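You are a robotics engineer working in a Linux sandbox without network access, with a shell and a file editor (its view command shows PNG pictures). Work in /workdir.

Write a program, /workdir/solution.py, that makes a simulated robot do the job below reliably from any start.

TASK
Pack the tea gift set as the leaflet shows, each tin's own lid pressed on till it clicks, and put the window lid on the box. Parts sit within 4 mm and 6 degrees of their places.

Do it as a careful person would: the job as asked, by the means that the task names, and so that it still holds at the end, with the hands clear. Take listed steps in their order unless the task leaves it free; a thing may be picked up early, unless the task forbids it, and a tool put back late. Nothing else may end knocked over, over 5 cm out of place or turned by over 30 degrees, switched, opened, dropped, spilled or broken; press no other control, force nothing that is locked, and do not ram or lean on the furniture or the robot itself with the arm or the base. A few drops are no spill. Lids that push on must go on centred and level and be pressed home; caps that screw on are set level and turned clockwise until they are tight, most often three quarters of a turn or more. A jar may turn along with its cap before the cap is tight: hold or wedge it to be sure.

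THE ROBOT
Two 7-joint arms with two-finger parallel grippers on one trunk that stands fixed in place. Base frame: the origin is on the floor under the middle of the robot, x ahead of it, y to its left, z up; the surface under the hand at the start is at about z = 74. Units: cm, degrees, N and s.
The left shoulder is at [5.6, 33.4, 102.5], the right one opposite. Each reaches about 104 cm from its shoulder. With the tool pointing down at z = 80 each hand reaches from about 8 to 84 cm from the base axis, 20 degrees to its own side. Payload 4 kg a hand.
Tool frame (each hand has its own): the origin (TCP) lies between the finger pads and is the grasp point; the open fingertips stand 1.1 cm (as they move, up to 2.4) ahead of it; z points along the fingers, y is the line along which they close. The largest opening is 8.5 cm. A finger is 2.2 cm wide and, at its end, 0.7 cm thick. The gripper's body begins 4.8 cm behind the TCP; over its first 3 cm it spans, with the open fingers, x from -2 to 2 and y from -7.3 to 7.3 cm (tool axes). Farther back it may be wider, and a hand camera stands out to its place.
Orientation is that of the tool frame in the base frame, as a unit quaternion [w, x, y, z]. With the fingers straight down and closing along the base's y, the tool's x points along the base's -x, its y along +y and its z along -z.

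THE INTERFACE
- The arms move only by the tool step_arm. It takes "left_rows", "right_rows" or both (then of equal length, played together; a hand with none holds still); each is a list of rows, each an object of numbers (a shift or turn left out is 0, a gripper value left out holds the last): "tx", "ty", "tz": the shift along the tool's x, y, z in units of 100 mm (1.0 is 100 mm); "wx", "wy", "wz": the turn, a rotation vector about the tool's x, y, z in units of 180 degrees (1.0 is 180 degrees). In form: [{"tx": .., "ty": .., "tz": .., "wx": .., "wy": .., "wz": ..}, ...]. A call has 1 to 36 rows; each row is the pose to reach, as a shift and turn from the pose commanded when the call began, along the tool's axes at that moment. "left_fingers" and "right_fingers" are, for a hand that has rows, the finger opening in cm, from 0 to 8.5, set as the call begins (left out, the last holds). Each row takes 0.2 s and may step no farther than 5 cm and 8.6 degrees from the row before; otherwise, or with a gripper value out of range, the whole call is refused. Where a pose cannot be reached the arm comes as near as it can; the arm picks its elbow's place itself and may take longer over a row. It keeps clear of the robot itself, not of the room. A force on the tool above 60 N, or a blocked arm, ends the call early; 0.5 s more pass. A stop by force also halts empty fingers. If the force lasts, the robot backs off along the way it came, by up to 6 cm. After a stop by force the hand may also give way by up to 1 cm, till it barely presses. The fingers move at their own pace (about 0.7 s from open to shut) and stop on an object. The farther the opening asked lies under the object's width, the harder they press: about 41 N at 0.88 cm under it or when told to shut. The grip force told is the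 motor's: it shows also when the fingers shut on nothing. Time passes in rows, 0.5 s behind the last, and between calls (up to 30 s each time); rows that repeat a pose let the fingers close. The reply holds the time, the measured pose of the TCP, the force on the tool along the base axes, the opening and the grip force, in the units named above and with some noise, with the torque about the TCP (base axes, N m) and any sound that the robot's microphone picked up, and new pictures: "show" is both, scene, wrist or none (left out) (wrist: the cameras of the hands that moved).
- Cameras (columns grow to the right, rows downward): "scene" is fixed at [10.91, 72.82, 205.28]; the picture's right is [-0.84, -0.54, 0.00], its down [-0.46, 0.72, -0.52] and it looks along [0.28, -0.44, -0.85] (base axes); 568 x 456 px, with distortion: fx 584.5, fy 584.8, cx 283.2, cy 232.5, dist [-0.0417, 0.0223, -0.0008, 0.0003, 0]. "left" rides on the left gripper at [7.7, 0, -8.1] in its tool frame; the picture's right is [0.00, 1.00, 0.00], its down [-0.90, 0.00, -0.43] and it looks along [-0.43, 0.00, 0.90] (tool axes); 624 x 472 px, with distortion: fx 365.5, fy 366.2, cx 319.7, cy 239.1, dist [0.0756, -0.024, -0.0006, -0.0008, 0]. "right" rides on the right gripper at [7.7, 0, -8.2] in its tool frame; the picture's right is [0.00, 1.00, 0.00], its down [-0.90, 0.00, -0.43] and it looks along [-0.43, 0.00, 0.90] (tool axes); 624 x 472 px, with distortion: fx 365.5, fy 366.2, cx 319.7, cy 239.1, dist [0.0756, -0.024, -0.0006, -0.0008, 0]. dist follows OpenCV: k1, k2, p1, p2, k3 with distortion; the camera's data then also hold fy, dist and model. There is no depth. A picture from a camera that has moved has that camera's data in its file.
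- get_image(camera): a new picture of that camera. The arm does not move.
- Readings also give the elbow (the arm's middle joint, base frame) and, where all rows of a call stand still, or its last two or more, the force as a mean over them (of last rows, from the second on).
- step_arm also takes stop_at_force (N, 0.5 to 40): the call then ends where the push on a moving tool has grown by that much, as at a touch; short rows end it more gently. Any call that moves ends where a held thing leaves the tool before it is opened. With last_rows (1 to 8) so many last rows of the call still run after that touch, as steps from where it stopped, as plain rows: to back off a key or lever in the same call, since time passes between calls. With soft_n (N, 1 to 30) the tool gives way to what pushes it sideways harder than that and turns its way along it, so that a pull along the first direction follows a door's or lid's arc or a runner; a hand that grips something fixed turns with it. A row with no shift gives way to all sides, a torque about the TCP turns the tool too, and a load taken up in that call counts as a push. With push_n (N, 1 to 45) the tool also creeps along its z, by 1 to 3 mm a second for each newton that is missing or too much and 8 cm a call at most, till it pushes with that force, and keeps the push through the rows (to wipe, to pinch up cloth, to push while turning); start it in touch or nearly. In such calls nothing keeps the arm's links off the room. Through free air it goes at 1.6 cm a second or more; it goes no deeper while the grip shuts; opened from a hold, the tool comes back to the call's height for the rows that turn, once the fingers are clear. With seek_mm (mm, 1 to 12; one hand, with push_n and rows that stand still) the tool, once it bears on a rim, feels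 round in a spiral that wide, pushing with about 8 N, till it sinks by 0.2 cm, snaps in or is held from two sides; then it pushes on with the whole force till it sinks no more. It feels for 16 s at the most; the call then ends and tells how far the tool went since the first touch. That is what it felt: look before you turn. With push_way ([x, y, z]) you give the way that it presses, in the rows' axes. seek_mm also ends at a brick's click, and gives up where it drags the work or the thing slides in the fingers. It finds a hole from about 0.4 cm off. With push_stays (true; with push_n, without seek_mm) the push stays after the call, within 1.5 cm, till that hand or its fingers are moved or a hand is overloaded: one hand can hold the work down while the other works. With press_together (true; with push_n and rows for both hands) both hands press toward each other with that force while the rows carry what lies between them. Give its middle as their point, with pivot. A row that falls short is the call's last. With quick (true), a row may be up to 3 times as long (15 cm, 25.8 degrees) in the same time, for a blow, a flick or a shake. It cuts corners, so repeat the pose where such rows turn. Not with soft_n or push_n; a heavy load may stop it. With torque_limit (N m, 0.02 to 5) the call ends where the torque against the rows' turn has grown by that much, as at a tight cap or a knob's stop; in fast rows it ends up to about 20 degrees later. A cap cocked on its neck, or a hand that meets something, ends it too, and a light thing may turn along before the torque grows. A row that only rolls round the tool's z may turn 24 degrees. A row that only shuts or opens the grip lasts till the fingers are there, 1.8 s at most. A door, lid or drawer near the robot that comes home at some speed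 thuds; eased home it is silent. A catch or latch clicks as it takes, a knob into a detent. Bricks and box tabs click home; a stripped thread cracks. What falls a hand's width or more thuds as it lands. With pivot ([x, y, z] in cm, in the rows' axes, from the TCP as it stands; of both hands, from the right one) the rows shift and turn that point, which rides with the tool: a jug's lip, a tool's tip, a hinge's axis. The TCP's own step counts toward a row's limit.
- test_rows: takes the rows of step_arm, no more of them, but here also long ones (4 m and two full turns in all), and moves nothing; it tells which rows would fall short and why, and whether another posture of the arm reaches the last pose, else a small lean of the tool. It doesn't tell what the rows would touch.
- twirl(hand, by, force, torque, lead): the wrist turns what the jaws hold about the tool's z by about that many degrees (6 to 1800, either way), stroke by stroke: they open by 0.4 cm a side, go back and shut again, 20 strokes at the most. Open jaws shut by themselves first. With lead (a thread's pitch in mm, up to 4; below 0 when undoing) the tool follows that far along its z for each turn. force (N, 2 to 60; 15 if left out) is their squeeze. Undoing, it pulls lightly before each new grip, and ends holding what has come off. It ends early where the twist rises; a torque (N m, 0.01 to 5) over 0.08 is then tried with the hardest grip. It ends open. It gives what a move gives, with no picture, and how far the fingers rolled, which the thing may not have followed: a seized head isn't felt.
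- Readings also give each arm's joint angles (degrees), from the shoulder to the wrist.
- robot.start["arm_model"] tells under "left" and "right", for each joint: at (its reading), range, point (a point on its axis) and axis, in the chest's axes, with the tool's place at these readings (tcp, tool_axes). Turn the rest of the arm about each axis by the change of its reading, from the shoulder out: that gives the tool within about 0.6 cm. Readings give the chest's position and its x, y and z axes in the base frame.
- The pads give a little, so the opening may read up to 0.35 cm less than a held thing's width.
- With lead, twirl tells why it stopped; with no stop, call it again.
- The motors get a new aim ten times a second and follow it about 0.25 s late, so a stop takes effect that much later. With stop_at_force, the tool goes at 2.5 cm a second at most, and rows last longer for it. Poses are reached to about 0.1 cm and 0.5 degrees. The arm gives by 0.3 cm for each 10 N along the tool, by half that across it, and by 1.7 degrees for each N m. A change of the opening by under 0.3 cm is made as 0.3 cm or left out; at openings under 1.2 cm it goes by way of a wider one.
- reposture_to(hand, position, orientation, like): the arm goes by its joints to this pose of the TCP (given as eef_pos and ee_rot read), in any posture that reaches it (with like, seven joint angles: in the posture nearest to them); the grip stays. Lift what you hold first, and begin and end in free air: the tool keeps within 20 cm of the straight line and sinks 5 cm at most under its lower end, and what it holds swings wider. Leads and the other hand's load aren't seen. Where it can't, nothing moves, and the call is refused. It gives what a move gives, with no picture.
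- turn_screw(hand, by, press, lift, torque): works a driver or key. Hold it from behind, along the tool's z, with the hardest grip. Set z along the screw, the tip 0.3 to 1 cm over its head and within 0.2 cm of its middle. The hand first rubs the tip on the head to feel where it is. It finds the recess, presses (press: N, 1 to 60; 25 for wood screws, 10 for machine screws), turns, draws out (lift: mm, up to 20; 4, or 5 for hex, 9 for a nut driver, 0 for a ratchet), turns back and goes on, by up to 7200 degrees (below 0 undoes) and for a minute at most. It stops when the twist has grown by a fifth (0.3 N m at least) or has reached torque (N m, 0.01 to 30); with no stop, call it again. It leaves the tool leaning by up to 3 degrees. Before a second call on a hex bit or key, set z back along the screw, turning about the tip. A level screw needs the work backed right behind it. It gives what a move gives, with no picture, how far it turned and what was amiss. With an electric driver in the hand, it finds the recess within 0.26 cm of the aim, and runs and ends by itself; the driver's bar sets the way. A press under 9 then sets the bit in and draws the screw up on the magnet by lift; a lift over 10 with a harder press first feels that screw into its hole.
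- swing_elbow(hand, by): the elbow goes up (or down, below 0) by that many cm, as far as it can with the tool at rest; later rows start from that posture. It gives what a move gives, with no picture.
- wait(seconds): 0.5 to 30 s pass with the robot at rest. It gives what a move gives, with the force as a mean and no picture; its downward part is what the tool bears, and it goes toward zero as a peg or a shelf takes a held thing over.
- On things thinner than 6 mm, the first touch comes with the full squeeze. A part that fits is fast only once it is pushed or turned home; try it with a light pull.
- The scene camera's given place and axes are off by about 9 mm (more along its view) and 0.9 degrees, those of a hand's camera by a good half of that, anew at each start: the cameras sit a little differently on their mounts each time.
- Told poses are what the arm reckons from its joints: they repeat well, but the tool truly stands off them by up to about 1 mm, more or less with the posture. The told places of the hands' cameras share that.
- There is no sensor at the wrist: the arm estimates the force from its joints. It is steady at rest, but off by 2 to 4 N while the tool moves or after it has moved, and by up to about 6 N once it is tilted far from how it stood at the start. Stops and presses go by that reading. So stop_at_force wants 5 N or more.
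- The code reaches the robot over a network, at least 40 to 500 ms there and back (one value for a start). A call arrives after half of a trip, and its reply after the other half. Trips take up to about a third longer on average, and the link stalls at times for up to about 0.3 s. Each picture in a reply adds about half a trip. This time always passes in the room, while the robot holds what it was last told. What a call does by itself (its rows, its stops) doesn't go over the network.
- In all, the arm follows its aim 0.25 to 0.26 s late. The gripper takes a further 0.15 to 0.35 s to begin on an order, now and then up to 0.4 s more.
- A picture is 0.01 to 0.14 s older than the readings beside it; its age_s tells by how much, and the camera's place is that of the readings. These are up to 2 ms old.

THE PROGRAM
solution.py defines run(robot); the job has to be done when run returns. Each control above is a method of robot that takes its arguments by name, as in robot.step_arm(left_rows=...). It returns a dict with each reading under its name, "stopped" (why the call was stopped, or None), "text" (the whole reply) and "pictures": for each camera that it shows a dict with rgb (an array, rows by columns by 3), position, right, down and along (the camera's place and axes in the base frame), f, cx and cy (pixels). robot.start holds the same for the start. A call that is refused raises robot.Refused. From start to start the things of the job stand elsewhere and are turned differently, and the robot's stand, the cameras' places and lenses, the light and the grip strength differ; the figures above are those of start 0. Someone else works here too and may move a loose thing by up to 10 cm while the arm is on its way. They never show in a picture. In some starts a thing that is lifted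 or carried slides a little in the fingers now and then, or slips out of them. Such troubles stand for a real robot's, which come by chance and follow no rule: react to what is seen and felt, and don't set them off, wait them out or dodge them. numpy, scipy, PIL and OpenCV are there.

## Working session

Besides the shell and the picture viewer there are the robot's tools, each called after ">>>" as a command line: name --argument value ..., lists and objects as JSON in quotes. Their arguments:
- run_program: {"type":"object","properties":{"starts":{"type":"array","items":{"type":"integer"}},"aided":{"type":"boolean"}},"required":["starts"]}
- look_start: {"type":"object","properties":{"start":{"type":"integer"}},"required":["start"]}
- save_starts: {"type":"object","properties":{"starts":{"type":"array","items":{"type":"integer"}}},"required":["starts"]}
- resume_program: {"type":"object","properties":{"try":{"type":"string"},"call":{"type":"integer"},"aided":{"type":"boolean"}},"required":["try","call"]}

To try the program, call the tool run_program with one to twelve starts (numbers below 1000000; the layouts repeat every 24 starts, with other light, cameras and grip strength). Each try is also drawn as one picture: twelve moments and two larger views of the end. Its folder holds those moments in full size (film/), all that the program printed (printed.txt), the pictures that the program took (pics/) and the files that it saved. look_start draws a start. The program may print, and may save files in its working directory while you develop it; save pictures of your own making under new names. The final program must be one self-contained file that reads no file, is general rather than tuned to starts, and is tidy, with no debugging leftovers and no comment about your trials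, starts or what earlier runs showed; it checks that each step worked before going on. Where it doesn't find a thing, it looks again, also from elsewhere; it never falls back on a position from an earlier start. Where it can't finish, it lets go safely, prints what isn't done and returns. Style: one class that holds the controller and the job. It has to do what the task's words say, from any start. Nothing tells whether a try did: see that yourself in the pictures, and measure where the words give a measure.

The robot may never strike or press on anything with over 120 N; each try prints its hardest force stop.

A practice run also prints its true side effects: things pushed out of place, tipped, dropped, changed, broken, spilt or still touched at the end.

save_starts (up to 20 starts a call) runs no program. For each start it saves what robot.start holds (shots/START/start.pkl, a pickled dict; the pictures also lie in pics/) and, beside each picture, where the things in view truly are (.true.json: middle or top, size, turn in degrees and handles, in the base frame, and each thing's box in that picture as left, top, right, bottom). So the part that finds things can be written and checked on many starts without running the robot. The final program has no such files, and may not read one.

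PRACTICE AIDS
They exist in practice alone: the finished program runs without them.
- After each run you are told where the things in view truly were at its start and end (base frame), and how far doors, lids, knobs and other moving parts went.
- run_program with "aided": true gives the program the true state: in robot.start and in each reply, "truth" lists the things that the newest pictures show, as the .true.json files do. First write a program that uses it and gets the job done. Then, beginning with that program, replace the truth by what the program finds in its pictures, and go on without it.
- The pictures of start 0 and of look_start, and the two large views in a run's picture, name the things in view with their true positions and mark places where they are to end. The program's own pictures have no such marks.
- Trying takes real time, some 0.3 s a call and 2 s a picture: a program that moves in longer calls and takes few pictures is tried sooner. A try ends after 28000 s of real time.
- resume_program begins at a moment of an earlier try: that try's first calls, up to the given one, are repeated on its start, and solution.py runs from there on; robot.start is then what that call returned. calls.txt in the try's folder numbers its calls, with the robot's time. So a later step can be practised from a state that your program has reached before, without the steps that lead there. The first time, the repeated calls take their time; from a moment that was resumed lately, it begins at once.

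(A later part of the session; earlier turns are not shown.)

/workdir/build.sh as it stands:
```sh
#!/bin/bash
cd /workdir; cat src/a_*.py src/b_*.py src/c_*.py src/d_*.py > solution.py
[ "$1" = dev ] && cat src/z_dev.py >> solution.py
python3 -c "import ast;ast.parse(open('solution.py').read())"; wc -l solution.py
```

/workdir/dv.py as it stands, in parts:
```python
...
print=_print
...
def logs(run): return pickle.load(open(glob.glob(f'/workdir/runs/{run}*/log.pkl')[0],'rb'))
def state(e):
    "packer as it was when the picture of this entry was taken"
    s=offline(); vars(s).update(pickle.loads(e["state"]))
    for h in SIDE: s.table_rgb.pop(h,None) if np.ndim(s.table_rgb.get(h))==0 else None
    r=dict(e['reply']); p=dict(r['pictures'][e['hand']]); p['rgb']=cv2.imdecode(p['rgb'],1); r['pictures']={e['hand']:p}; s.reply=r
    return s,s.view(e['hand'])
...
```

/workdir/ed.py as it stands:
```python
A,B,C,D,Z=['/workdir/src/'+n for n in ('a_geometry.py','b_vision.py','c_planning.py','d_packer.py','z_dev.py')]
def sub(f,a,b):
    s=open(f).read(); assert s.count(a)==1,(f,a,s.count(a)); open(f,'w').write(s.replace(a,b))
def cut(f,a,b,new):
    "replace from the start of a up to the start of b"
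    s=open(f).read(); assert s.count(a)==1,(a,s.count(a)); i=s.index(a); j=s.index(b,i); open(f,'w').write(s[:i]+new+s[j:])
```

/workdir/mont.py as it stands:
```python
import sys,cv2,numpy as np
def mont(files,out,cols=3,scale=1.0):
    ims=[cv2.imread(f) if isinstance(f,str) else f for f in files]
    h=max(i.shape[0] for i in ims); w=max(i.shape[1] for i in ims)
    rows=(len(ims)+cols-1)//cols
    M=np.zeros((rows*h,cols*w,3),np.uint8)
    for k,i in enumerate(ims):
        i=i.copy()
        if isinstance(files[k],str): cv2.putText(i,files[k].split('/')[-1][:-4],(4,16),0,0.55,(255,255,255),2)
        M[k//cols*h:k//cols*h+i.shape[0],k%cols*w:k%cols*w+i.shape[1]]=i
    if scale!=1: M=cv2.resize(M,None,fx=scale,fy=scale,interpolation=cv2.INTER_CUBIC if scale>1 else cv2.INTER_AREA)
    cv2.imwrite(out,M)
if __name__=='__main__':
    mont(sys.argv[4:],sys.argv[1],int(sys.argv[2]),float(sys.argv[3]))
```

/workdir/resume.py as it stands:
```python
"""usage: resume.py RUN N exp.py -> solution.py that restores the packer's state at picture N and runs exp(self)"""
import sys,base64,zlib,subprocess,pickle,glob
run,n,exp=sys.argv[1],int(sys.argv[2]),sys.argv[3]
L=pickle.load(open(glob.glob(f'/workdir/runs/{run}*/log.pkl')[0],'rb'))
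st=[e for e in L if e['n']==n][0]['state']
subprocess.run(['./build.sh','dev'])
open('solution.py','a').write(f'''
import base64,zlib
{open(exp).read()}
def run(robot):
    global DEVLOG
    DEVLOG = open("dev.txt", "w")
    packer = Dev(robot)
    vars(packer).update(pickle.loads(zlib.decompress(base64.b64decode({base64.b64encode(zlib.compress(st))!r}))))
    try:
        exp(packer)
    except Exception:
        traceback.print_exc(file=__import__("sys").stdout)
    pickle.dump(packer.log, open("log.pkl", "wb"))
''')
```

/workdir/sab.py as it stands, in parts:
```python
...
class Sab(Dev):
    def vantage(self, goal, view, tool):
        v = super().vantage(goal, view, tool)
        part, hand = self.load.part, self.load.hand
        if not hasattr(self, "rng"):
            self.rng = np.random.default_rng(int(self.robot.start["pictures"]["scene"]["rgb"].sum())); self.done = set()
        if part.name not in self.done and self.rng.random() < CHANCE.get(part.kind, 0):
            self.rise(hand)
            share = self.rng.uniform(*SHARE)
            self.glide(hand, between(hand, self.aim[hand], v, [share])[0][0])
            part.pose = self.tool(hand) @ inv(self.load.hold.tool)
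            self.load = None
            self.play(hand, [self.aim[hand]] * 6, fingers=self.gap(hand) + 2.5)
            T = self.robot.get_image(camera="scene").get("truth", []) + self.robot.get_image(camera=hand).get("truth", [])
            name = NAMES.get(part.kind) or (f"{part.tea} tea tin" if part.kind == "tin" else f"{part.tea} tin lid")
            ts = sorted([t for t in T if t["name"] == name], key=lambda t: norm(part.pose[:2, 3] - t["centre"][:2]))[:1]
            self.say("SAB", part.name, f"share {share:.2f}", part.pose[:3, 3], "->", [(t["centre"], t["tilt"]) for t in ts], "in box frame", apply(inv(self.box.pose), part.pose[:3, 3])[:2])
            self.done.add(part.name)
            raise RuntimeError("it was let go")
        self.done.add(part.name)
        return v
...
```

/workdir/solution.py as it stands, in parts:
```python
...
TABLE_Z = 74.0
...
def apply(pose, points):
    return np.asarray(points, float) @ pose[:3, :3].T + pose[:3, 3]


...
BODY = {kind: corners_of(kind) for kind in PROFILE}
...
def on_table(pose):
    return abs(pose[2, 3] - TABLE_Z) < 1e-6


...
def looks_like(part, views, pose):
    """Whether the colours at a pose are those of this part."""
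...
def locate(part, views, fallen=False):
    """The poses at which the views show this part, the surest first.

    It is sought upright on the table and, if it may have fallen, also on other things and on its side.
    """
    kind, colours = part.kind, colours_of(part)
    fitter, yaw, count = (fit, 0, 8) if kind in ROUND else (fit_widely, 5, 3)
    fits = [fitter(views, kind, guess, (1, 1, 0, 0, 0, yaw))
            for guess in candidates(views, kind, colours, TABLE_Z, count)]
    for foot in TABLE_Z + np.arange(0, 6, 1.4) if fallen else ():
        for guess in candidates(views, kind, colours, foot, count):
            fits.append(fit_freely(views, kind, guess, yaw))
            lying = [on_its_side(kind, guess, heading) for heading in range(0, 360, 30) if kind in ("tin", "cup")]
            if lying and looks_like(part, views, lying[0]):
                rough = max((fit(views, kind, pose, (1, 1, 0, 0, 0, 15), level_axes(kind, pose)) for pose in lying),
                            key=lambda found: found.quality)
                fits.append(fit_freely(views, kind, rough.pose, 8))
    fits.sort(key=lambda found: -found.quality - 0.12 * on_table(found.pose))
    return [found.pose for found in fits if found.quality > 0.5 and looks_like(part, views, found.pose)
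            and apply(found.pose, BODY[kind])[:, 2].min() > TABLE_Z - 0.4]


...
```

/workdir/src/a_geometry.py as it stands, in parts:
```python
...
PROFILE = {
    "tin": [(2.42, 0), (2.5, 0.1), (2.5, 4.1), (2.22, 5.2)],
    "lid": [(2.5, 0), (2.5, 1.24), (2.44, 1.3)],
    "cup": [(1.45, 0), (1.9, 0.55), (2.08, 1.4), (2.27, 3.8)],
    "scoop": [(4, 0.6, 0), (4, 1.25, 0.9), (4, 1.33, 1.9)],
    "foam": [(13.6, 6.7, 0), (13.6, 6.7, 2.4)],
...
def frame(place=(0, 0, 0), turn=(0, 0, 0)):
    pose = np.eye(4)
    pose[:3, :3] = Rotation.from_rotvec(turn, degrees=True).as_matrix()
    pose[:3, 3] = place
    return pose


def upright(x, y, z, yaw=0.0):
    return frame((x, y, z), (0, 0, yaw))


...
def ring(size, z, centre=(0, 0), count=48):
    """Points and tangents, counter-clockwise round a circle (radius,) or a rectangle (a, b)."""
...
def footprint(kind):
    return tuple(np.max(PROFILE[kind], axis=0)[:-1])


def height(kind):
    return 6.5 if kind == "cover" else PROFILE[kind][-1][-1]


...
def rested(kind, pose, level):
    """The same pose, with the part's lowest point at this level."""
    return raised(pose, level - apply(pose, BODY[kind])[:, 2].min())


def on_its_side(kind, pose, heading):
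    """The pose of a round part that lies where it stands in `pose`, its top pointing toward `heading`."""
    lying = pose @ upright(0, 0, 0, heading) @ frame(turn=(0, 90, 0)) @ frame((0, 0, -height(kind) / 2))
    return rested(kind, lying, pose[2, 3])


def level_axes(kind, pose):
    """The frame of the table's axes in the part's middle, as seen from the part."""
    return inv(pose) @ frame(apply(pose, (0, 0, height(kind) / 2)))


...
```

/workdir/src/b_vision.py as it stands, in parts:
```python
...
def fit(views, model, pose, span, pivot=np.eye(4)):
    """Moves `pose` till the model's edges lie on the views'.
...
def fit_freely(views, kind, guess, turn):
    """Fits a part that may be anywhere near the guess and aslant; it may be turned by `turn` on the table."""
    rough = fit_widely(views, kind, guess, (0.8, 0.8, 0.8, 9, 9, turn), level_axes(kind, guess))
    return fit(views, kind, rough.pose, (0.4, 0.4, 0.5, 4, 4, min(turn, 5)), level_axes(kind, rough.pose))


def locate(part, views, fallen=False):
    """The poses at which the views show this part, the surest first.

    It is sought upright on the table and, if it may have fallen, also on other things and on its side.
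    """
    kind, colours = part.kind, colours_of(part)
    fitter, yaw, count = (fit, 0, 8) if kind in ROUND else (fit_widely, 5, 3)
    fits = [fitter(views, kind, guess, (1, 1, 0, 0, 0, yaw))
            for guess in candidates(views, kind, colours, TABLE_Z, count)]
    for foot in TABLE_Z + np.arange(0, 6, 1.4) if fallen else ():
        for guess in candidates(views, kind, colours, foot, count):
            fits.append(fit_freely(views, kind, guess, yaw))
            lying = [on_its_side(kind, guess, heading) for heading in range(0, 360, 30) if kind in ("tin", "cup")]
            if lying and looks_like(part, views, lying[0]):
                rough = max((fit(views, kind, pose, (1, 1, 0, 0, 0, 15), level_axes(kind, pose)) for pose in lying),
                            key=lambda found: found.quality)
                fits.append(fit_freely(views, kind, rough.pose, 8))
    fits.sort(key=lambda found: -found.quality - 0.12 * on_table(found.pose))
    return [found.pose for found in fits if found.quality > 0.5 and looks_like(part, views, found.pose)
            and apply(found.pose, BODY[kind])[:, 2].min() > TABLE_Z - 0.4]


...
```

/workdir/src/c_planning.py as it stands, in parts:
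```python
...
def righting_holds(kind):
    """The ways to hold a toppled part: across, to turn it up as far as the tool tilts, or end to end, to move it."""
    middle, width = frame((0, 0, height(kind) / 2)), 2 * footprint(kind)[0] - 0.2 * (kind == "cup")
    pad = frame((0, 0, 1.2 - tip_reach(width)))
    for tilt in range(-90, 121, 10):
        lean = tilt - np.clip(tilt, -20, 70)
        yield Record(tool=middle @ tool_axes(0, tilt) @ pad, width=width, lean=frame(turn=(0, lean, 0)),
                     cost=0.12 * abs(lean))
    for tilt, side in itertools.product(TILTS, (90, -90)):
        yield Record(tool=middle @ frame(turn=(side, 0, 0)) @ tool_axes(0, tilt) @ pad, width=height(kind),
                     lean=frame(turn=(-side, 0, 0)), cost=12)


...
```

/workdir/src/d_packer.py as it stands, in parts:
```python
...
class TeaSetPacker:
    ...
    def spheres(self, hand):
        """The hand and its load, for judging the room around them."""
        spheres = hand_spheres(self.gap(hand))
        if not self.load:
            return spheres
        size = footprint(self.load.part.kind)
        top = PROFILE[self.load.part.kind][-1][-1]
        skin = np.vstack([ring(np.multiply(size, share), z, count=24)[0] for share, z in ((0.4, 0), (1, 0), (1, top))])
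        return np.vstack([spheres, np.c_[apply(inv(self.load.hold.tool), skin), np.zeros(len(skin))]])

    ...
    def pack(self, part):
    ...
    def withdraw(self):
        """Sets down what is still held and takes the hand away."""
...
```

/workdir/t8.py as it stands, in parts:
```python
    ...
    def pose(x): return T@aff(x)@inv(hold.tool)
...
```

>>> run_program --starts '[133,135,136,137]' --aided true

```text
start 133: the program ran to its end; ended at 88 s after 25 calls; force stops 0; side effects: none; picture: runs/030_start133/film.png
truly, at the start (base frame, cm): tea set box middle [57.8, 0.5, 76.0], turned -90.0 degrees; foam insert middle [50.7, 43.0, 75.2], turned 171.0 degrees; jasmine tea tin middle [55.0, -30.6, 76.6], turned -99.0 degrees; oolong tea tin middle [70.8, -4.4, 76.6], turned -80.0 degrees; rose tea tin middle [73.5, -16.2, 76.6], turned 142.0 degrees; smoked tea tin middle [71.2, 13.3, 76.6], turned 13.0 degrees; tasting cup middle [36.2, 12.1, 75.9], turned 77.0 degrees; tasting cup middle [59.3, -22.7, 75.9], turned 71.0 degrees; tasting cup middle [67.0, 24.7, 75.9], turned 172.0 degrees; bamboo scoop middle [37.1, -17.2, 74.9], turned 6.0 degrees; window lid middle [62.3, -50.9, 77.2], turned 173.0 degrees; jasmine tin lid middle [43.4, 26.9, 74.6], turned -16.0 degrees; oolong tin lid middle [69.9, -28.3, 74.6], turned 12.0 degrees; rose tin lid middle [40.0, -5.4, 74.6], turned 52.0 degrees; smoked tin lid middle [65.3, -36.1, 74.6], turned -112.0 degrees
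truly, at the end (base frame, cm): tea set box middle [57.8, 0.5, 76.0], turned -90.0 degrees; foam insert middle [50.7, 43.0, 75.2], turned 171.0 degrees; jasmine tea tin middle [55.0, -30.6, 76.6], turned -99.0 degrees; oolong tea tin middle [70.8, -4.4, 76.6], turned -80.0 degrees; rose tea tin middle [73.5, -16.2, 76.6], turned 142.0 degrees; smoked tea tin middle [71.2, 13.3, 76.6], turned 13.0 degrees; tasting cup middle [36.2, 12.1, 75.9], turned 77.0 degrees; tasting cup middle [59.3, -22.7, 75.9], turned 71.0 degrees; tasting cup middle [67.0, 24.7, 75.9], turned 172.0 degrees; bamboo scoop middle [37.1, -17.2, 74.9], turned 6.0 degrees; window lid middle [62.3, -50.9, 77.2], turned 173.0 degrees; jasmine tin lid middle [43.4, 26.9, 74.6], turned -16.0 degrees; oolong tin lid middle [69.9, -28.3, 74.6], turned 12.0 degrees; rose tin lid middle [40.0, -5.4, 74.6], turned 52.0 degrees; smoked tin lid middle [65.3, -36.1, 74.6], turned -112.0 degrees; leaflet middle [89.8, -1.6, 87.3], turned -91.0 degrees
Traceback (most recent call last):
  File "solution.py", line 1485, in run
    packer.run()
    ~~~~~~~~~~^^
  File "solution.py", line 1389, in run
    self.survey()
    ~~~~~~~~~~~^^
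  File "solution.py", line 1071, in survey
    self.read_leaflet(views)
    ~~~~~~~~~~~~~~~~~^^^^^^^
  File "solution.py", line 1052, in read_leaflet
    order = self.find(self.leaflet, views) and read_order(views, self.leaflet.pose)
            ~~~~~~~~~^^^^^^^^^^^^^^^^^^^^^
  File "solution.py", line 1027, in find
    for pose in locate(part, views, fallen):
                ~~~~~~^^^^^^^^^^^^^^^^^^^^^
  File "solution.py", line 656, in locate
    and apply(found.pose, BODY[kind])[:, 2].min() > TABLE_Z - 0.4]
                          ~~~~^^^^^^
KeyError: 'leaflet'

start 135: the program ran to its end; ended at 90 s after 25 calls; force stops 0; side effects: none; picture: runs/030_start135/film.png
truly, at the start (base frame, cm): tea set box middle [47.8, -6.7, 76.0], turned 13.0 degrees; foam insert middle [51.4, 44.8, 75.2], turned 1.0 degrees; jasmine tea tin middle [73.4, -39.6, 76.6], turned 125.0 degrees; oolong tea tin middle [64.8, 10.2, 76.6], turned 16.0 degrees; rose tea tin middle [72.5, -10.7, 76.6], turned 88.0 degrees; smoked tea tin middle [36.0, 9.9, 76.6], turned -32.0 degrees; tasting cup middle [87.9, 37.3, 75.9], turned 42.0 degrees; tasting cup middle [62.6, -25.0, 75.9], turned 19.0 degrees; tasting cup middle [60.3, 18.3, 75.9], turned 149.0 degrees; bamboo scoop middle [39.2, -26.1, 74.9], turned -77.0 degrees; window lid middle [51.1, -50.5, 77.2], turned 14.0 degrees; jasmine tin lid middle [33.3, 19.5, 74.6], turned 166.0 degrees; oolong tin lid middle [53.8, -33.3, 74.6], turned 24.0 degrees; rose tin lid middle [69.5, 33.7, 74.6], turned -7.0 degrees; smoked tin lid middle [70.7, -28.7, 74.6], turned -65.0 degrees
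truly, at the end (base frame, cm): tea set box middle [47.8, -6.7, 76.0], turned 13.0 degrees; foam insert middle [51.4, 44.8, 75.2], turned 1.0 degrees; jasmine tea tin middle [73.4, -39.6, 76.6], turned 125.0 degrees; oolong tea tin middle [64.8, 10.2, 76.6], turned 16.0 degrees; rose tea tin middle [72.5, -10.7, 76.6], turned 88.0 degrees; smoked tea tin middle [36.0, 9.9, 76.6], turned -32.0 degrees; tasting cup middle [87.9, 37.3, 75.9], turned 42.0 degrees; tasting cup middle [62.6, -25.0, 75.9], turned 19.0 degrees; tasting cup middle [60.3, 18.3, 75.9], turned 149.0 degrees; bamboo scoop middle [39.2, -26.1, 74.9], turned -77.0 degrees; window lid middle [51.1, -50.5, 77.2], turned 14.0 degrees; jasmine tin lid middle [33.3, 19.5, 74.6], turned 166.0 degrees; oolong tin lid middle [53.8, -33.3, 74.6], turned 24.0 degrees; rose tin lid middle [69.5, 33.7, 74.6], turned -7.0 degrees; smoked tin lid middle [70.7, -28.7, 74.6], turned -65.0 degrees; leaflet middle [89.7, -3.0, 87.3], turned -90.0 degrees
Traceback (most recent call last):
  File "solution.py", line 1485, in run
    packer.run()
    ~~~~~~~~~~^^
  File "solution.py", line 1389, in run
    self.survey()
    ~~~~~~~~~~~^^
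  File "solution.py", line 1071, in survey
    self.read_leaflet(views)
    ~~~~~~~~~~~~~~~~~^^^^^^^
  File "solution.py", line 1052, in read_leaflet
    order = self.find(self.leaflet, views) and read_order(views, self.leaflet.pose)
            ~~~~~~~~~^^^^^^^^^^^^^^^^^^^^^
  File "solution.py", line 1027, in find
    for pose in locate(part, views, fallen):
                ~~~~~~^^^^^^^^^^^^^^^^^^^^^
  File "solution.py", line 656, in locate
    and apply(found.pose, BODY[kind])[:, 2].min() > TABLE_Z - 0.4]
                          ~~~~^^^^^^
KeyError: 'leaflet'

start 136: the program ran to its end; ended at 89 s after 25 calls; force stops 0; side effects: none; picture: runs/030_start136/film.png
truly, at the start (base frame, cm): tea set box middle [49.8, 0.5, 76.0], turned -81.0 degrees; foam insert middle [70.8, 44.8, 75.2], turned 17.0 degrees; jasmine tea tin middle [67.0, -3.2, 76.6], turned -103.0 degrees; oolong tea tin middle [76.3, 20.8, 76.6], turned -161.0 degrees; rose tea tin middle [84.8, -28.1, 76.6], turned -144.0 degrees; smoked tea tin middle [66.4, 10.6, 76.6], turned -120.0 degrees; tasting cup middle [62.3, 27.1, 75.9], turned -22.0 degrees; tasting cup middle [64.3, -12.1, 75.9], turned -64.0 degrees; tasting cup middle [81.8, 28.1, 75.9], turned 89.0 degrees; bamboo scoop middle [53.2, -29.3, 74.9], turned -93.0 degrees; window lid middle [81.3, -45.0, 77.2], turned -15.0 degrees; jasmine tin lid middle [66.8, 20.0, 74.6], turned 179.0 degrees; oolong tin lid middle [43.8, -26.1, 74.6], turned 59.0 degrees; rose tin lid middle [75.9, 6.2, 74.6], turned 133.0 degrees; smoked tin lid middle [63.4, -26.2, 74.6], turned -62.0 degrees
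truly, at the end (base frame, cm): tea set box middle [49.8, 0.5, 76.0], turned -81.0 degrees; foam insert middle [70.8, 44.8, 75.2], turned 17.0 degrees; jasmine tea tin middle [67.0, -3.2, 76.6], turned -103.0 degrees; oolong tea tin middle [76.3, 20.8, 76.6], turned -161.0 degrees; smoked tea tin middle [66.4, 10.6, 76.6], turned -120.0 degrees; tasting cup middle [62.3, 27.1, 75.9], turned -22.0 degrees; tasting cup middle [64.3, -12.1, 75.9], turned -64.0 degrees; tasting cup middle [81.8, 28.1, 75.9], turned 89.0 degrees; bamboo scoop middle [53.2, -29.3, 74.9], turned -93.0 degrees; window lid middle [81.3, -45.0, 77.2], turned -15.0 degrees; jasmine tin lid middle [66.8, 20.0, 74.6], turned 179.0 degrees; oolong tin lid middle [43.8, -26.1, 74.6], turned 59.0 degrees; rose tin lid middle [75.9, 6.2, 74.6], turned 133.0 degrees; smoked tin lid middle [63.4, -26.2, 74.6], turned -62.0 degrees
Traceback (most recent call last):
  File "solution.py", line 1485, in run
    packer.run()
    ~~~~~~~~~~^^
  File "solution.py", line 1389, in run
    self.survey()
    ~~~~~~~~~~~^^
  File "solution.py", line 1071, in survey
    self.read_leaflet(views)
    ~~~~~~~~~~~~~~~~~^^^^^^^
  File "solution.py", line 1052, in read_leaflet
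    order = self.find(self.leaflet, views) and read_order(views, self.leaflet.pose)
            ~~~~~~~~~^^^^^^^^^^^^^^^^^^^^^
  File "solution.py", line 1027, in find
    for pose in locate(part, views, fallen):
                ~~~~~~^^^^^^^^^^^^^^^^^^^^^
  File "solution.py", line 656, in locate
    and apply(found.pose, BODY[kind])[:, 2].min() > TABLE_Z - 0.4]
                          ~~~~^^^^^^
KeyError: 'leaflet'

start 137: the program ran to its end; ended at 92 s after 25 calls; force stops 0; side effects: none; picture: runs/030_start137/film.png
truly, at the start (base frame, cm): tea set box middle [56.2, -5.2, 76.0], turned -92.0 degrees; foam insert middle [73.6, 42.6, 75.2], turned 171.0 degrees; jasmine tea tin middle [78.1, -38.0, 76.6], turned -72.0 degrees; oolong tea tin middle [69.8, -2.5, 76.6], turned -85.0 degrees; rose tea tin middle [56.7, -32.3, 76.6], turned -9.0 degrees; smoked tea tin middle [72.3, 14.3, 76.6], turned -130.0 degrees; tasting cup middle [78.4, 26.7, 75.9], turned 81.0 degrees; tasting cup middle [34.0, -14.8, 75.9], turned 179.0 degrees; tasting cup middle [70.6, 5.3, 75.9], turned 63.0 degrees; bamboo scoop middle [71.5, -24.4, 74.9], turned -158.0 degrees; window lid middle [56.4, -48.6, 77.2], turned 20.0 degrees; jasmine tin lid middle [45.8, 27.5, 74.6], turned 99.0 degrees; oolong tin lid middle [69.2, -13.9, 74.6], turned -9.0 degrees; rose tin lid middle [59.2, 16.0, 74.6], turned 87.0 degrees; smoked tin lid middle [41.8, -6.0, 74.6], turned -132.0 degrees
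truly, at the end (base frame, cm): tea set box middle [56.2, -5.2, 76.0], turned -92.0 degrees; foam insert middle [73.6, 42.6, 75.2], turned 171.0 degrees; jasmine tea tin middle [78.1, -38.0, 76.6], turned -72.0 degrees; oolong tea tin middle [69.8, -2.5, 76.6], turned -85.0 degrees; rose tea tin middle [56.7, -32.3, 76.6], turned -9.0 degrees; smoked tea tin middle [72.3, 14.3, 76.6], turned -130.0 degrees; tasting cup middle [78.4, 26.7, 75.9], turned 81.0 degrees; tasting cup middle [34.0, -14.8, 75.9], turned 179.0 degrees; tasting cup middle [70.6, 5.3, 75.9], turned 63.0 degrees; bamboo scoop middle [71.5, -24.4, 74.9], turned -158.0 degrees; window lid middle [56.4, -48.6, 77.2], turned 20.0 degrees; jasmine tin lid middle [45.8, 27.5, 74.6], turned 99.0 degrees; oolong tin lid middle [69.2, -13.9, 74.6], turned -9.0 degrees; rose tin lid middle [59.2, 16.0, 74.6], turned 87.0 degrees; smoked tin lid middle [41.8, -6.0, 74.6], turned -132.0 degrees; leaflet middle [89.7, -3.0, 87.3], turned -90.0 degrees
Traceback (most recent call last):
  File "solution.py", line 1485, in run
    packer.run()
    ~~~~~~~~~~^^
  File "solution.py", line 1389, in run
    self.survey()
    ~~~~~~~~~~~^^
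  File "solution.py", line 1071, in survey
    self.read_leaflet(views)
    ~~~~~~~~~~~~~~~~~^^^^^^^
  File "solution.py", line 1052, in read_leaflet
    order = self.find(self.leaflet, views) and read_order(views, self.leaflet.pose)
            ~~~~~~~~~^^^^^^^^^^^^^^^^^^^^^
  File "solution.py", line 1027, in find
    for pose in locate(part, views, fallen):
                ~~~~~~^^^^^^^^^^^^^^^^^^^^^
  File "solution.py", line 656, in locate
    and apply(found.pose, BODY[kind])[:, 2].min() > TABLE_Z - 0.4]
                          ~~~~^^^^^^
KeyError: 'leaflet'
```

```bash
cd /workdir; grep -H -E "SAB|STOCK|SET DOWN|!!" runs/030*/dev.txt | grep -v "let go" | cut -c15-260 | sed 's/box \[.*tilt 0.0\/0//; s/.dev.txt//; s/np.float64//; s/array//; s/in box frame/box:/'
```

```text
(no output)
```

```bash
cd /workdir && python3 - <<'E'
from ed import *
sub(B,'''    return [found.pose for found in fits if found.quality > 0.5 and looks_like(part, views, found.pose)
            and apply(found.pose, BODY[kind])[:, 2].min() > TABLE_Z - 0.4]''','''    return [found.pose for found in fits if found.quality > 0.5 and looks_like(part, views, found.pose)
            and (on_table(found.pose) or apply(found.pose, BODY[kind])[:, 2].min() > TABLE_Z - 0.4)]''')
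E
timeout 500 python3 t15.py 1,1,1 130 133 135 136 137; ./build.sh dev; (echo 'CHANCE = dict(foam=1, tin=0.5, cover=1); SHARE = (0.1, 0.75)'; cat sab.py) >> solution.py
```

```text
1,1,1 good 5
1489 solution.py
```

>>> run_program --starts '[133,135,136,137]' --aided true

```text
start 133: the program ran to its end; ended at 1319 s after 437 calls; force stops 0; side effects: none; picture: runs/031_start133/film.png
truly, at the start (base frame, cm): tea set box middle [57.8, 0.5, 76.0], turned -90.0 degrees; foam insert middle [50.7, 43.0, 75.2], turned 171.0 degrees; jasmine tea tin middle [55.0, -30.6, 76.6], turned -99.0 degrees; oolong tea tin middle [70.8, -4.4, 76.6], turned -80.0 degrees; rose tea tin middle [73.5, -16.2, 76.6], turned 142.0 degrees; smoked tea tin middle [71.2, 13.3, 76.6], turned 13.0 degrees; tasting cup middle [36.2, 12.1, 75.9], turned 77.0 degrees; tasting cup middle [59.3, -22.7, 75.9], turned 71.0 degrees; tasting cup middle [67.0, 24.7, 75.9], turned 172.0 degrees; bamboo scoop middle [37.1, -17.2, 74.9], turned 6.0 degrees; window lid middle [62.3, -50.9, 77.2], turned 173.0 degrees; jasmine tin lid middle [43.4, 26.9, 74.6], turned -16.0 degrees; oolong tin lid middle [69.9, -28.3, 74.6], turned 12.0 degrees; rose tin lid middle [40.0, -5.4, 74.6], turned 52.0 degrees; smoked tin lid middle [65.3, -36.1, 74.6], turned -112.0 degrees
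truly, at the end (base frame, cm): tea set box middle [57.9, 0.2, 76.0], turned -89.0 degrees; foam insert middle [58.0, 0.2, 75.6], turned -89.0 degrees; jasmine tea tin middle [61.1, 10.1, 77.0], turned -74.0 degrees; oolong tea tin middle [61.1, 3.4, 77.0], turned 34.0 degrees; rose tea tin middle [61.2, -3.2, 77.0], turned 164.0 degrees; smoked tea tin middle [61.3, -9.7, 77.0], turned 62.0 degrees; tasting cup middle [54.5, 10.5, 76.3], turned 90.0 degrees; tasting cup middle [54.7, 4.8, 76.3], turned 73.0 degrees; tasting cup middle [54.7, -1.1, 76.3], turned 172.0 degrees; bamboo scoop middle [54.7, -8.7, 76.9], turned 91.0 degrees; window lid middle [58.0, 0.2, 79.6], turned -89.0 degrees; jasmine tin lid middle [61.1, 10.1, 79.3], turned -34.0 degrees; oolong tin lid middle [61.1, 3.4, 79.3], turned 42.0 degrees; rose tin lid middle [61.2, -3.2, 79.3], turned 45.0 degrees; smoked tin lid middle [61.3, -9.7, 79.3], turned -107.0 degrees
foam insert: it was let go
jasmine tin: it was let go
oolong tin: it was let go
rose tin: it was let go
smoked tin: it was let go
window lid: it was let go
The set is packed and closed.

start 135: the program ran to its end; ended at 939 s after 312 calls; force stops 0; side effects: none; picture: runs/031_start135/film.png
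truly, at the start (base frame, cm): tea set box middle [47.8, -6.7, 76.0], turned 13.0 degrees; foam insert middle [51.4, 44.8, 75.2], turned 1.0 degrees; jasmine tea tin middle [73.4, -39.6, 76.6], turned 125.0 degrees; oolong tea tin middle [64.8, 10.2, 76.6], turned 16.0 degrees; rose tea tin middle [72.5, -10.7, 76.6], turned 88.0 degrees; smoked tea tin middle [36.0, 9.9, 76.6], turned -32.0 degrees; tasting cup middle [87.9, 37.3, 75.9], turned 42.0 degrees; tasting cup middle [62.6, -25.0, 75.9], turned 19.0 degrees; tasting cup middle [60.3, 18.3, 75.9], turned 149.0 degrees; bamboo scoop middle [39.2, -26.1, 74.9], turned -77.0 degrees; window lid middle [51.1, -50.5, 77.2], turned 14.0 degrees; jasmine tin lid middle [33.3, 19.5, 74.6], turned 166.0 degrees; oolong tin lid middle [53.8, -33.3, 74.6], turned 24.0 degrees; rose tin lid middle [69.5, 33.7, 74.6], turned -7.0 degrees; smoked tin lid middle [70.7, -28.7, 74.6], turned -65.0 degrees
truly, at the end (base frame, cm): tea set box middle [47.8, -6.7, 76.0], turned 14.0 degrees; foam insert middle [47.8, -6.8, 75.6], turned -166.0 degrees; jasmine tea tin middle [58.3, -7.5, 77.0], turned 168.0 degrees; oolong tea tin middle [51.8, -9.0, 77.0], turned 40.0 degrees; rose tea tin middle [45.5, -10.8, 77.0], turned 115.0 degrees; smoked tea tin middle [39.1, -12.3, 77.0], turned -47.0 degrees; tasting cup middle [57.0, -0.8, 76.3], turned 98.0 degrees; tasting cup middle [51.5, -2.3, 76.3], turned 144.0 degrees; bamboo scoop middle [38.4, -5.8, 76.9], turned -166.0 degrees; window lid middle [47.9, -6.8, 79.6], turned 14.0 degrees; jasmine tin lid middle [58.3, -7.5, 79.3], turned 132.0 degrees; oolong tin lid middle [51.8, -9.0, 79.3], turned 50.0 degrees; rose tin lid middle [45.5, -10.8, 79.3], turned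 -28.0 degrees; smoked tin lid middle [39.1, -12.3, 79.3], turned -33.0 degrees
foam insert: it was let go
foam insert: the fingers met something
oolong tin: it was let go
window lid: it was let go
The set is packed and closed.

start 136: the program ran to its end; ended at 1065 s after 349 calls; force stops 0; side effects: none; picture: runs/031_start136/film.png
truly, at the start (base frame, cm): tea set box middle [49.8, 0.5, 76.0], turned -81.0 degrees; foam insert middle [70.8, 44.8, 75.2], turned 17.0 degrees; jasmine tea tin middle [67.0, -3.2, 76.6], turned -103.0 degrees; oolong tea tin middle [76.3, 20.8, 76.6], turned -161.0 degrees; rose tea tin middle [84.8, -28.1, 76.6], turned -144.0 degrees; smoked tea tin middle [66.4, 10.6, 76.6], turned -120.0 degrees; tasting cup middle [62.3, 27.1, 75.9], turned -22.0 degrees; tasting cup middle [64.3, -12.1, 75.9], turned -64.0 degrees; tasting cup middle [81.8, 28.1, 75.9], turned 89.0 degrees; bamboo scoop middle [53.2, -29.3, 74.9], turned -93.0 degrees; window lid middle [81.3, -45.0, 77.2], turned -15.0 degrees; jasmine tin lid middle [66.8, 20.0, 74.6], turned 179.0 degrees; oolong tin lid middle [43.8, -26.1, 74.6], turned 59.0 degrees; rose tin lid middle [75.9, 6.2, 74.6], turned 133.0 degrees; smoked tin lid middle [63.4, -26.2, 74.6], turned -62.0 degrees
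truly, at the end (base frame, cm): tea set box middle [49.7, 0.6, 76.0], turned -80.0 degrees; foam insert middle [49.7, 0.5, 75.6], turned -80.0 degrees; jasmine tea tin middle [51.3, 10.9, 77.0], turned -98.0 degrees; oolong tea tin middle [52.3, 4.5, 77.0], turned -158.0 degrees; smoked tea tin middle [54.6, -8.5, 77.0], turned 154.0 degrees; tasting cup middle [45.5, 4.5, 76.3], turned -19.0 degrees; tasting cup middle [46.6, -1.2, 76.3], turned -54.0 degrees; tasting cup middle [44.5, 10.2, 76.3], turned 33.0 degrees; bamboo scoop middle [48.0, -8.8, 76.9], turned -80.0 degrees; window lid middle [49.6, 0.6, 79.6], turned 100.0 degrees; jasmine tin lid middle [51.3, 10.9, 79.3], turned 166.0 degrees; oolong tin lid middle [52.3, 4.5, 79.3], turned 86.0 degrees; smoked tin lid middle [54.6, -8.5, 79.3], turned -40.0 degrees
foam insert: it was let go
rose tin: it was let go
smoked tin: it slipped out of the fingers
window lid: it was let go
The set is packed and closed.

start 137: the program ran to its end; ended at 1154 s after 330 calls; force stops 0; side effects: none; picture: runs/031_start137/film.png
truly, at the start (base frame, cm): tea set box middle [56.2, -5.2, 76.0], turned -92.0 degrees; foam insert middle [73.6, 42.6, 75.2], turned 171.0 degrees; jasmine tea tin middle [78.1, -38.0, 76.6], turned -72.0 degrees; oolong tea tin middle [69.8, -2.5, 76.6], turned -85.0 degrees; rose tea tin middle [56.7, -32.3, 76.6], turned -9.0 degrees; smoked tea tin middle [72.3, 14.3, 76.6], turned -130.0 degrees; tasting cup middle [78.4, 26.7, 75.9], turned 81.0 degrees; tasting cup middle [34.0, -14.8, 75.9], turned 179.0 degrees; tasting cup middle [70.6, 5.3, 75.9], turned 63.0 degrees; bamboo scoop middle [71.5, -24.4, 74.9], turned -158.0 degrees; window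 lid middle [56.4, -48.6, 77.2], turned 20.0 degrees; jasmine tin lid middle [45.8, 27.5, 74.6], turned 99.0 degrees; oolong tin lid middle [69.2, -13.9, 74.6], turned -9.0 degrees; rose tin lid middle [59.2, 16.0, 74.6], turned 87.0 degrees; smoked tin lid middle [41.8, -6.0, 74.6], turned -132.0 degrees
truly, at the end (base frame, cm): tea set box middle [56.2, -5.3, 76.0], turned -92.0 degrees; foam insert middle [56.2, -5.3, 75.6], turned -92.0 degrees; jasmine tea tin middle [59.8, 4.4, 77.0], turned -56.0 degrees; oolong tea tin middle [59.6, -2.1, 77.0], turned -105.0 degrees; rose tea tin middle [59.3, -8.6, 77.0], turned -71.0 degrees; smoked tea tin middle [41.9, -15.1, 76.6], turned 44.0 degrees; tasting cup middle [78.4, 26.7, 75.9], turned 81.0 degrees; tasting cup middle [34.0, -14.8, 75.9], turned 179.0 degrees; tasting cup middle [70.6, 5.3, 75.9], turned 63.0 degrees; bamboo scoop middle [71.5, -24.4, 74.9], turned -158.0 degrees; window lid middle [56.4, -48.6, 77.2], turned 20.0 degrees; jasmine tin lid middle [45.8, 27.5, 74.6], turned 99.0 degrees; oolong tin lid middle [69.2, -13.9, 74.6], turned -9.0 degrees; rose tin lid middle [59.2, 16.0, 74.6], turned 85.0 degrees; smoked tin lid middle [41.8, -6.0, 74.6], turned -132.0 degrees
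foam insert: it was let go
foam insert: the fingers didn't get it well
smoked tin: it was let go
smoked tin: the fingers didn't get it well
smoked tin: the fingers didn't get it well
smoked tin: it isn't where it was
smoked tin: the fingers didn't get it well
smoked tin: the fingers didn't get it well
smoked tin: the fingers didn't get it well
smoked tin: it isn't where it was
Stopped: the smoked tin couldn't be packed
Not packed: smoked tin, jasmine lid, oolong lid, rose lid, smoked lid, cup 1, cup 2, cup 3, scoop, window lid
```

```bash
cd /workdir; grep -H -E "SAB|STOCK|SET DOWN|!!" runs/031*/dev.txt | grep -v "let go" | cut -c15-260 | sed 's/box \[.*tilt 0.0\/0//; s/.dev.txt//; s/np.float64//; s/array//; s/in box frame/box:/'
```

```text
133:[25 87] STOCK  missing [] lost None
133:[33 125] SAB foam insert share 0.26 [50.48 34.84 81.39] -> [([51.2, 34.6, 76.0], 7)] box: [-34.5   -7.22]
133:[51 171] STOCK  missing [] lost ('foam insert', ([51.23, 34.47, 74.7 ]), (6.9))
133:[60 227]   SET DOWN foam insert [51.73 36.22 76.81] heading 99 [-38.7, 50.3, -32.8, 102.2, 6.8, 35.5, 90.5]
133:[86 300] SAB jasmine tin share 0.73 [56.18 -2.94 81.47] -> [([56.0, -2.9, 79.4], 0)] box: [ 3.33 -1.62]
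133:[104 350] STOCK  missing [] lost ('jasmine tin', ([56.14, -3.08, 76.73]), (1.2))
133:[112 401]   SET DOWN jasmine tin [45.05  3.01 79.09] heading 150 [38.6, 42.3, 1.7, 96.3, -1.6, 41.4, -6.1]
133:[131 447] SAB oolong tin share 0.46 [64.28 -2.35 81.38] -> [([60.4, -3.2, 78.5], 61)] box: [2.64 6.31]
133:[149 498] STOCK  missing [] lost ('oolong tin', ([62.72, -2.78, 77.36]), (64.3))
133:[161 562]   SET DOWN oolong tin [53.59 21.68 77.1 ] heading 120 [-58.7, 83.8, -59.2, 119.6, 1.9, -2.0, 97.4]
133:[180 611] STOCK  missing [] lost ('oolong tin', ([53.99, 20.95, 74.  ]), (0.0))
133:[199 681] SAB rose tin share 0.28 [ 68.87 -13.62  81.41] -> [([68.8, -13.5, 76.6], 0)] box: [13.82 10.86]
133:[217 730] STOCK  missing [] lost ('rose tin', ([ 68.82, -13.61,  74.  ]), (0.0))
133:[235 800] SAB smoked tin share 0.17 [68.92  8.11 81.4 ] -> [([68.9, 7.9, 76.6], 0)] box: [-8.04 11.08]
133:[253 849] STOCK  missing [] lost ('smoked tin', ([68.89,  7.83, 74.  ]), (0.0))
133:[383 1187] SAB window lid share 0.62 [ 59.67 -16.89  81.33] -> [([60.4, -16.9, 80.0], 23)] box: [16.99  1.35]
133:[401 1236] STOCK  missing [] lost ('window lid', ([ 59.47, -16.3 ,  76.91]), (23.4))
133:[410 1281]   SET DOWN window lid [38.88 -3.21 81.42] heading -90 [20.5, 37.0, -26.1, 108.9, 18.7, 34.0, 33.8]
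133:!! The set is packed and closed.
135:[25 89] STOCK  missing [] lost None
135:[33 128] SAB foam insert share 0.37 [46.28 21.5  81.39] -> [([46.1, 21.1, 75.2], 0)] box: [ -5.27 -27.87]
135:[51 178] STOCK  missing [] lost ('foam insert', ([46.01, 21.01, 74.  ]), (0.0))
135:!! foam insert: the fingers met something
135:[73 271] STOCK  missing [] lost ('foam insert', ([45.3 , 23.98, 74.  ]), (0.0))
135:[106 390] SAB oolong tin share 0.21 [61.26  6.73 81.48] -> [([61.4, 6.7, 76.6], 0)] box: [-16.5   -9.95]
135:[124 443] STOCK  missing [] lost ('oolong tin', ([61.22,  6.62, 74.  ]), (0.0))
135:[273 835] SAB window lid share 0.37 [ 51.47 -34.09  81.47] -> [([51.5, -34.0, 77.2], 0)] box: [ 3.27 27.24]
135:[291 884] STOCK  missing [] lost ('window lid', ([ 51.46, -34.1 ,  74.  ]), (0.0))
135:!! The set is packed and closed.
136:[25 88] STOCK  missing [] lost None
136:[33 126] SAB foam insert share 0.47 [63.84 28.77 81.53] -> [([63.8, 28.7, 79.2], 8)] box: [-25.62  18.44]
136:[51 174] STOCK  missing ['oolong tin', 'cup 3'] lost ('foam insert', ([63.88, 28.52, 78.  ]), (8.4))
136:[63 237]   SET DOWN foam insert [74.25 38.39 76.88] heading 160 [-9.0, 56.3, -2.7, 72.2, -7.9, 35.3, 34.1]
136:[108 359] STOCK  missing [] lost ('oolong tin', ([76.26, 20.87, 74.  ]), (0.0))
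136:[126 432] SAB rose tin share 0.22 [ 76.49 -23.43  81.48] -> [([76.7, -23.6, 76.6], 0)] box: [28.16 22.55]
136:[144 484] STOCK  missing [] lost ('rose tin', ([ 76.53, -23.54,  74.  ]), (0.0))
136:!! smoked tin: it slipped out of the fingers
136:[179 607] STOCK  missing [] lost ('smoked tin', ([66.62, 10.88, 74.  ]), (0.0))
136:[310 954] SAB window lid share 0.28 [ 72.39 -31.83  81.42] -> [([72.6, -31.9, 77.2], 0)] box: [35.93 16.82]
136:[328 1004] STOCK  missing [] lost ('window lid', ([ 72.41, -31.79,  74.  ]), (0.0))
136:!! The set is packed and closed.
137:[25 92] STOCK  missing [] lost None
137:[33 131] SAB foam insert share 0.53 [60.45 23.44 81.46] -> [([61.2, 23.5, 76.1], 4)] box: [-28.69   3.04]
137:[51 178] STOCK  missing [] lost ('foam insert', ([61.27, 23.46, 74.97]), (3.8))
137:[60 238]   SET DOWN foam insert [59.44 28.3  78.02] heading 124 [-21.4, 47.2, -24.2, 101.1, -3.9, 23.2, 66.0]
137:!! foam insert: the fingers didn't get it well
137:[85 307] STOCK  missing ['rose lid'] lost ('foam insert', ([60.11, 26.83, 74.8 ]), (3.6))
137:[97 371]   SET DOWN foam insert [65.4  33.56 76.89] heading -141 [23.0, 50.6, 26.5, 93.4, -12.0, 24.8, -37.1]
137:[151 508] SAB smoked tin share 0.73 [57.19 -9.6  81.36] -> [([52.1, -14.8, 79.2], 160)] box: [4.36 1.05]
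137:[169 560] STOCK  missing [] lost ('smoked tin', ([ 52.25, -14.79,  76.65]), (5.0))
137:!! smoked tin: the fingers didn't get it well
137:[194 653] STOCK  missing [] lost ('smoked tin', ([ 51.84, -14.64,  77.74]), (15.9))
137:!! smoked tin: the fingers didn't get it well
137:[219 747] STOCK  missing [] lost ('smoked tin', ([ 52.16, -14.41,  77.61]), (11.4))
137:!! smoked tin: it isn't where it was
137:[239 825] STOCK  missing [] lost ('smoked tin', ([ 52.25, -14.73,  76.79]), (5.6))
137:!! smoked tin: the fingers didn't get it well
137:[264 921] STOCK  missing [] lost ('smoked tin', ([ 52.38, -14.55,  76.67]), (3.7))
137:!! smoked tin: the fingers didn't get it well
137:[289 1009] STOCK  missing [] lost ('smoked tin', ([ 52.26, -14.26,  77.61]), (9.7))
137:!! smoked tin: the fingers didn't get it well
137:[314 1096] STOCK  missing [] lost ('smoked tin', ([ 51.87, -14.19,  77.72]), (16.2))
137:[323 1146]   SET DOWN smoked tin [ 41.96 -15.01  79.71] heading -150 [19.5, 34.6, -9.6, 113.9, 10.2, 32.1, -6.1]
137:!! smoked tin: it isn't where it was
137:!! Stopped: the smoked tin couldn't be packed
137:!! Not packed: smoked tin, jasmine lid, oolong lid, rose lid, smoked lid, cup 1, cup 2, cup 3, scoop, window lid
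```

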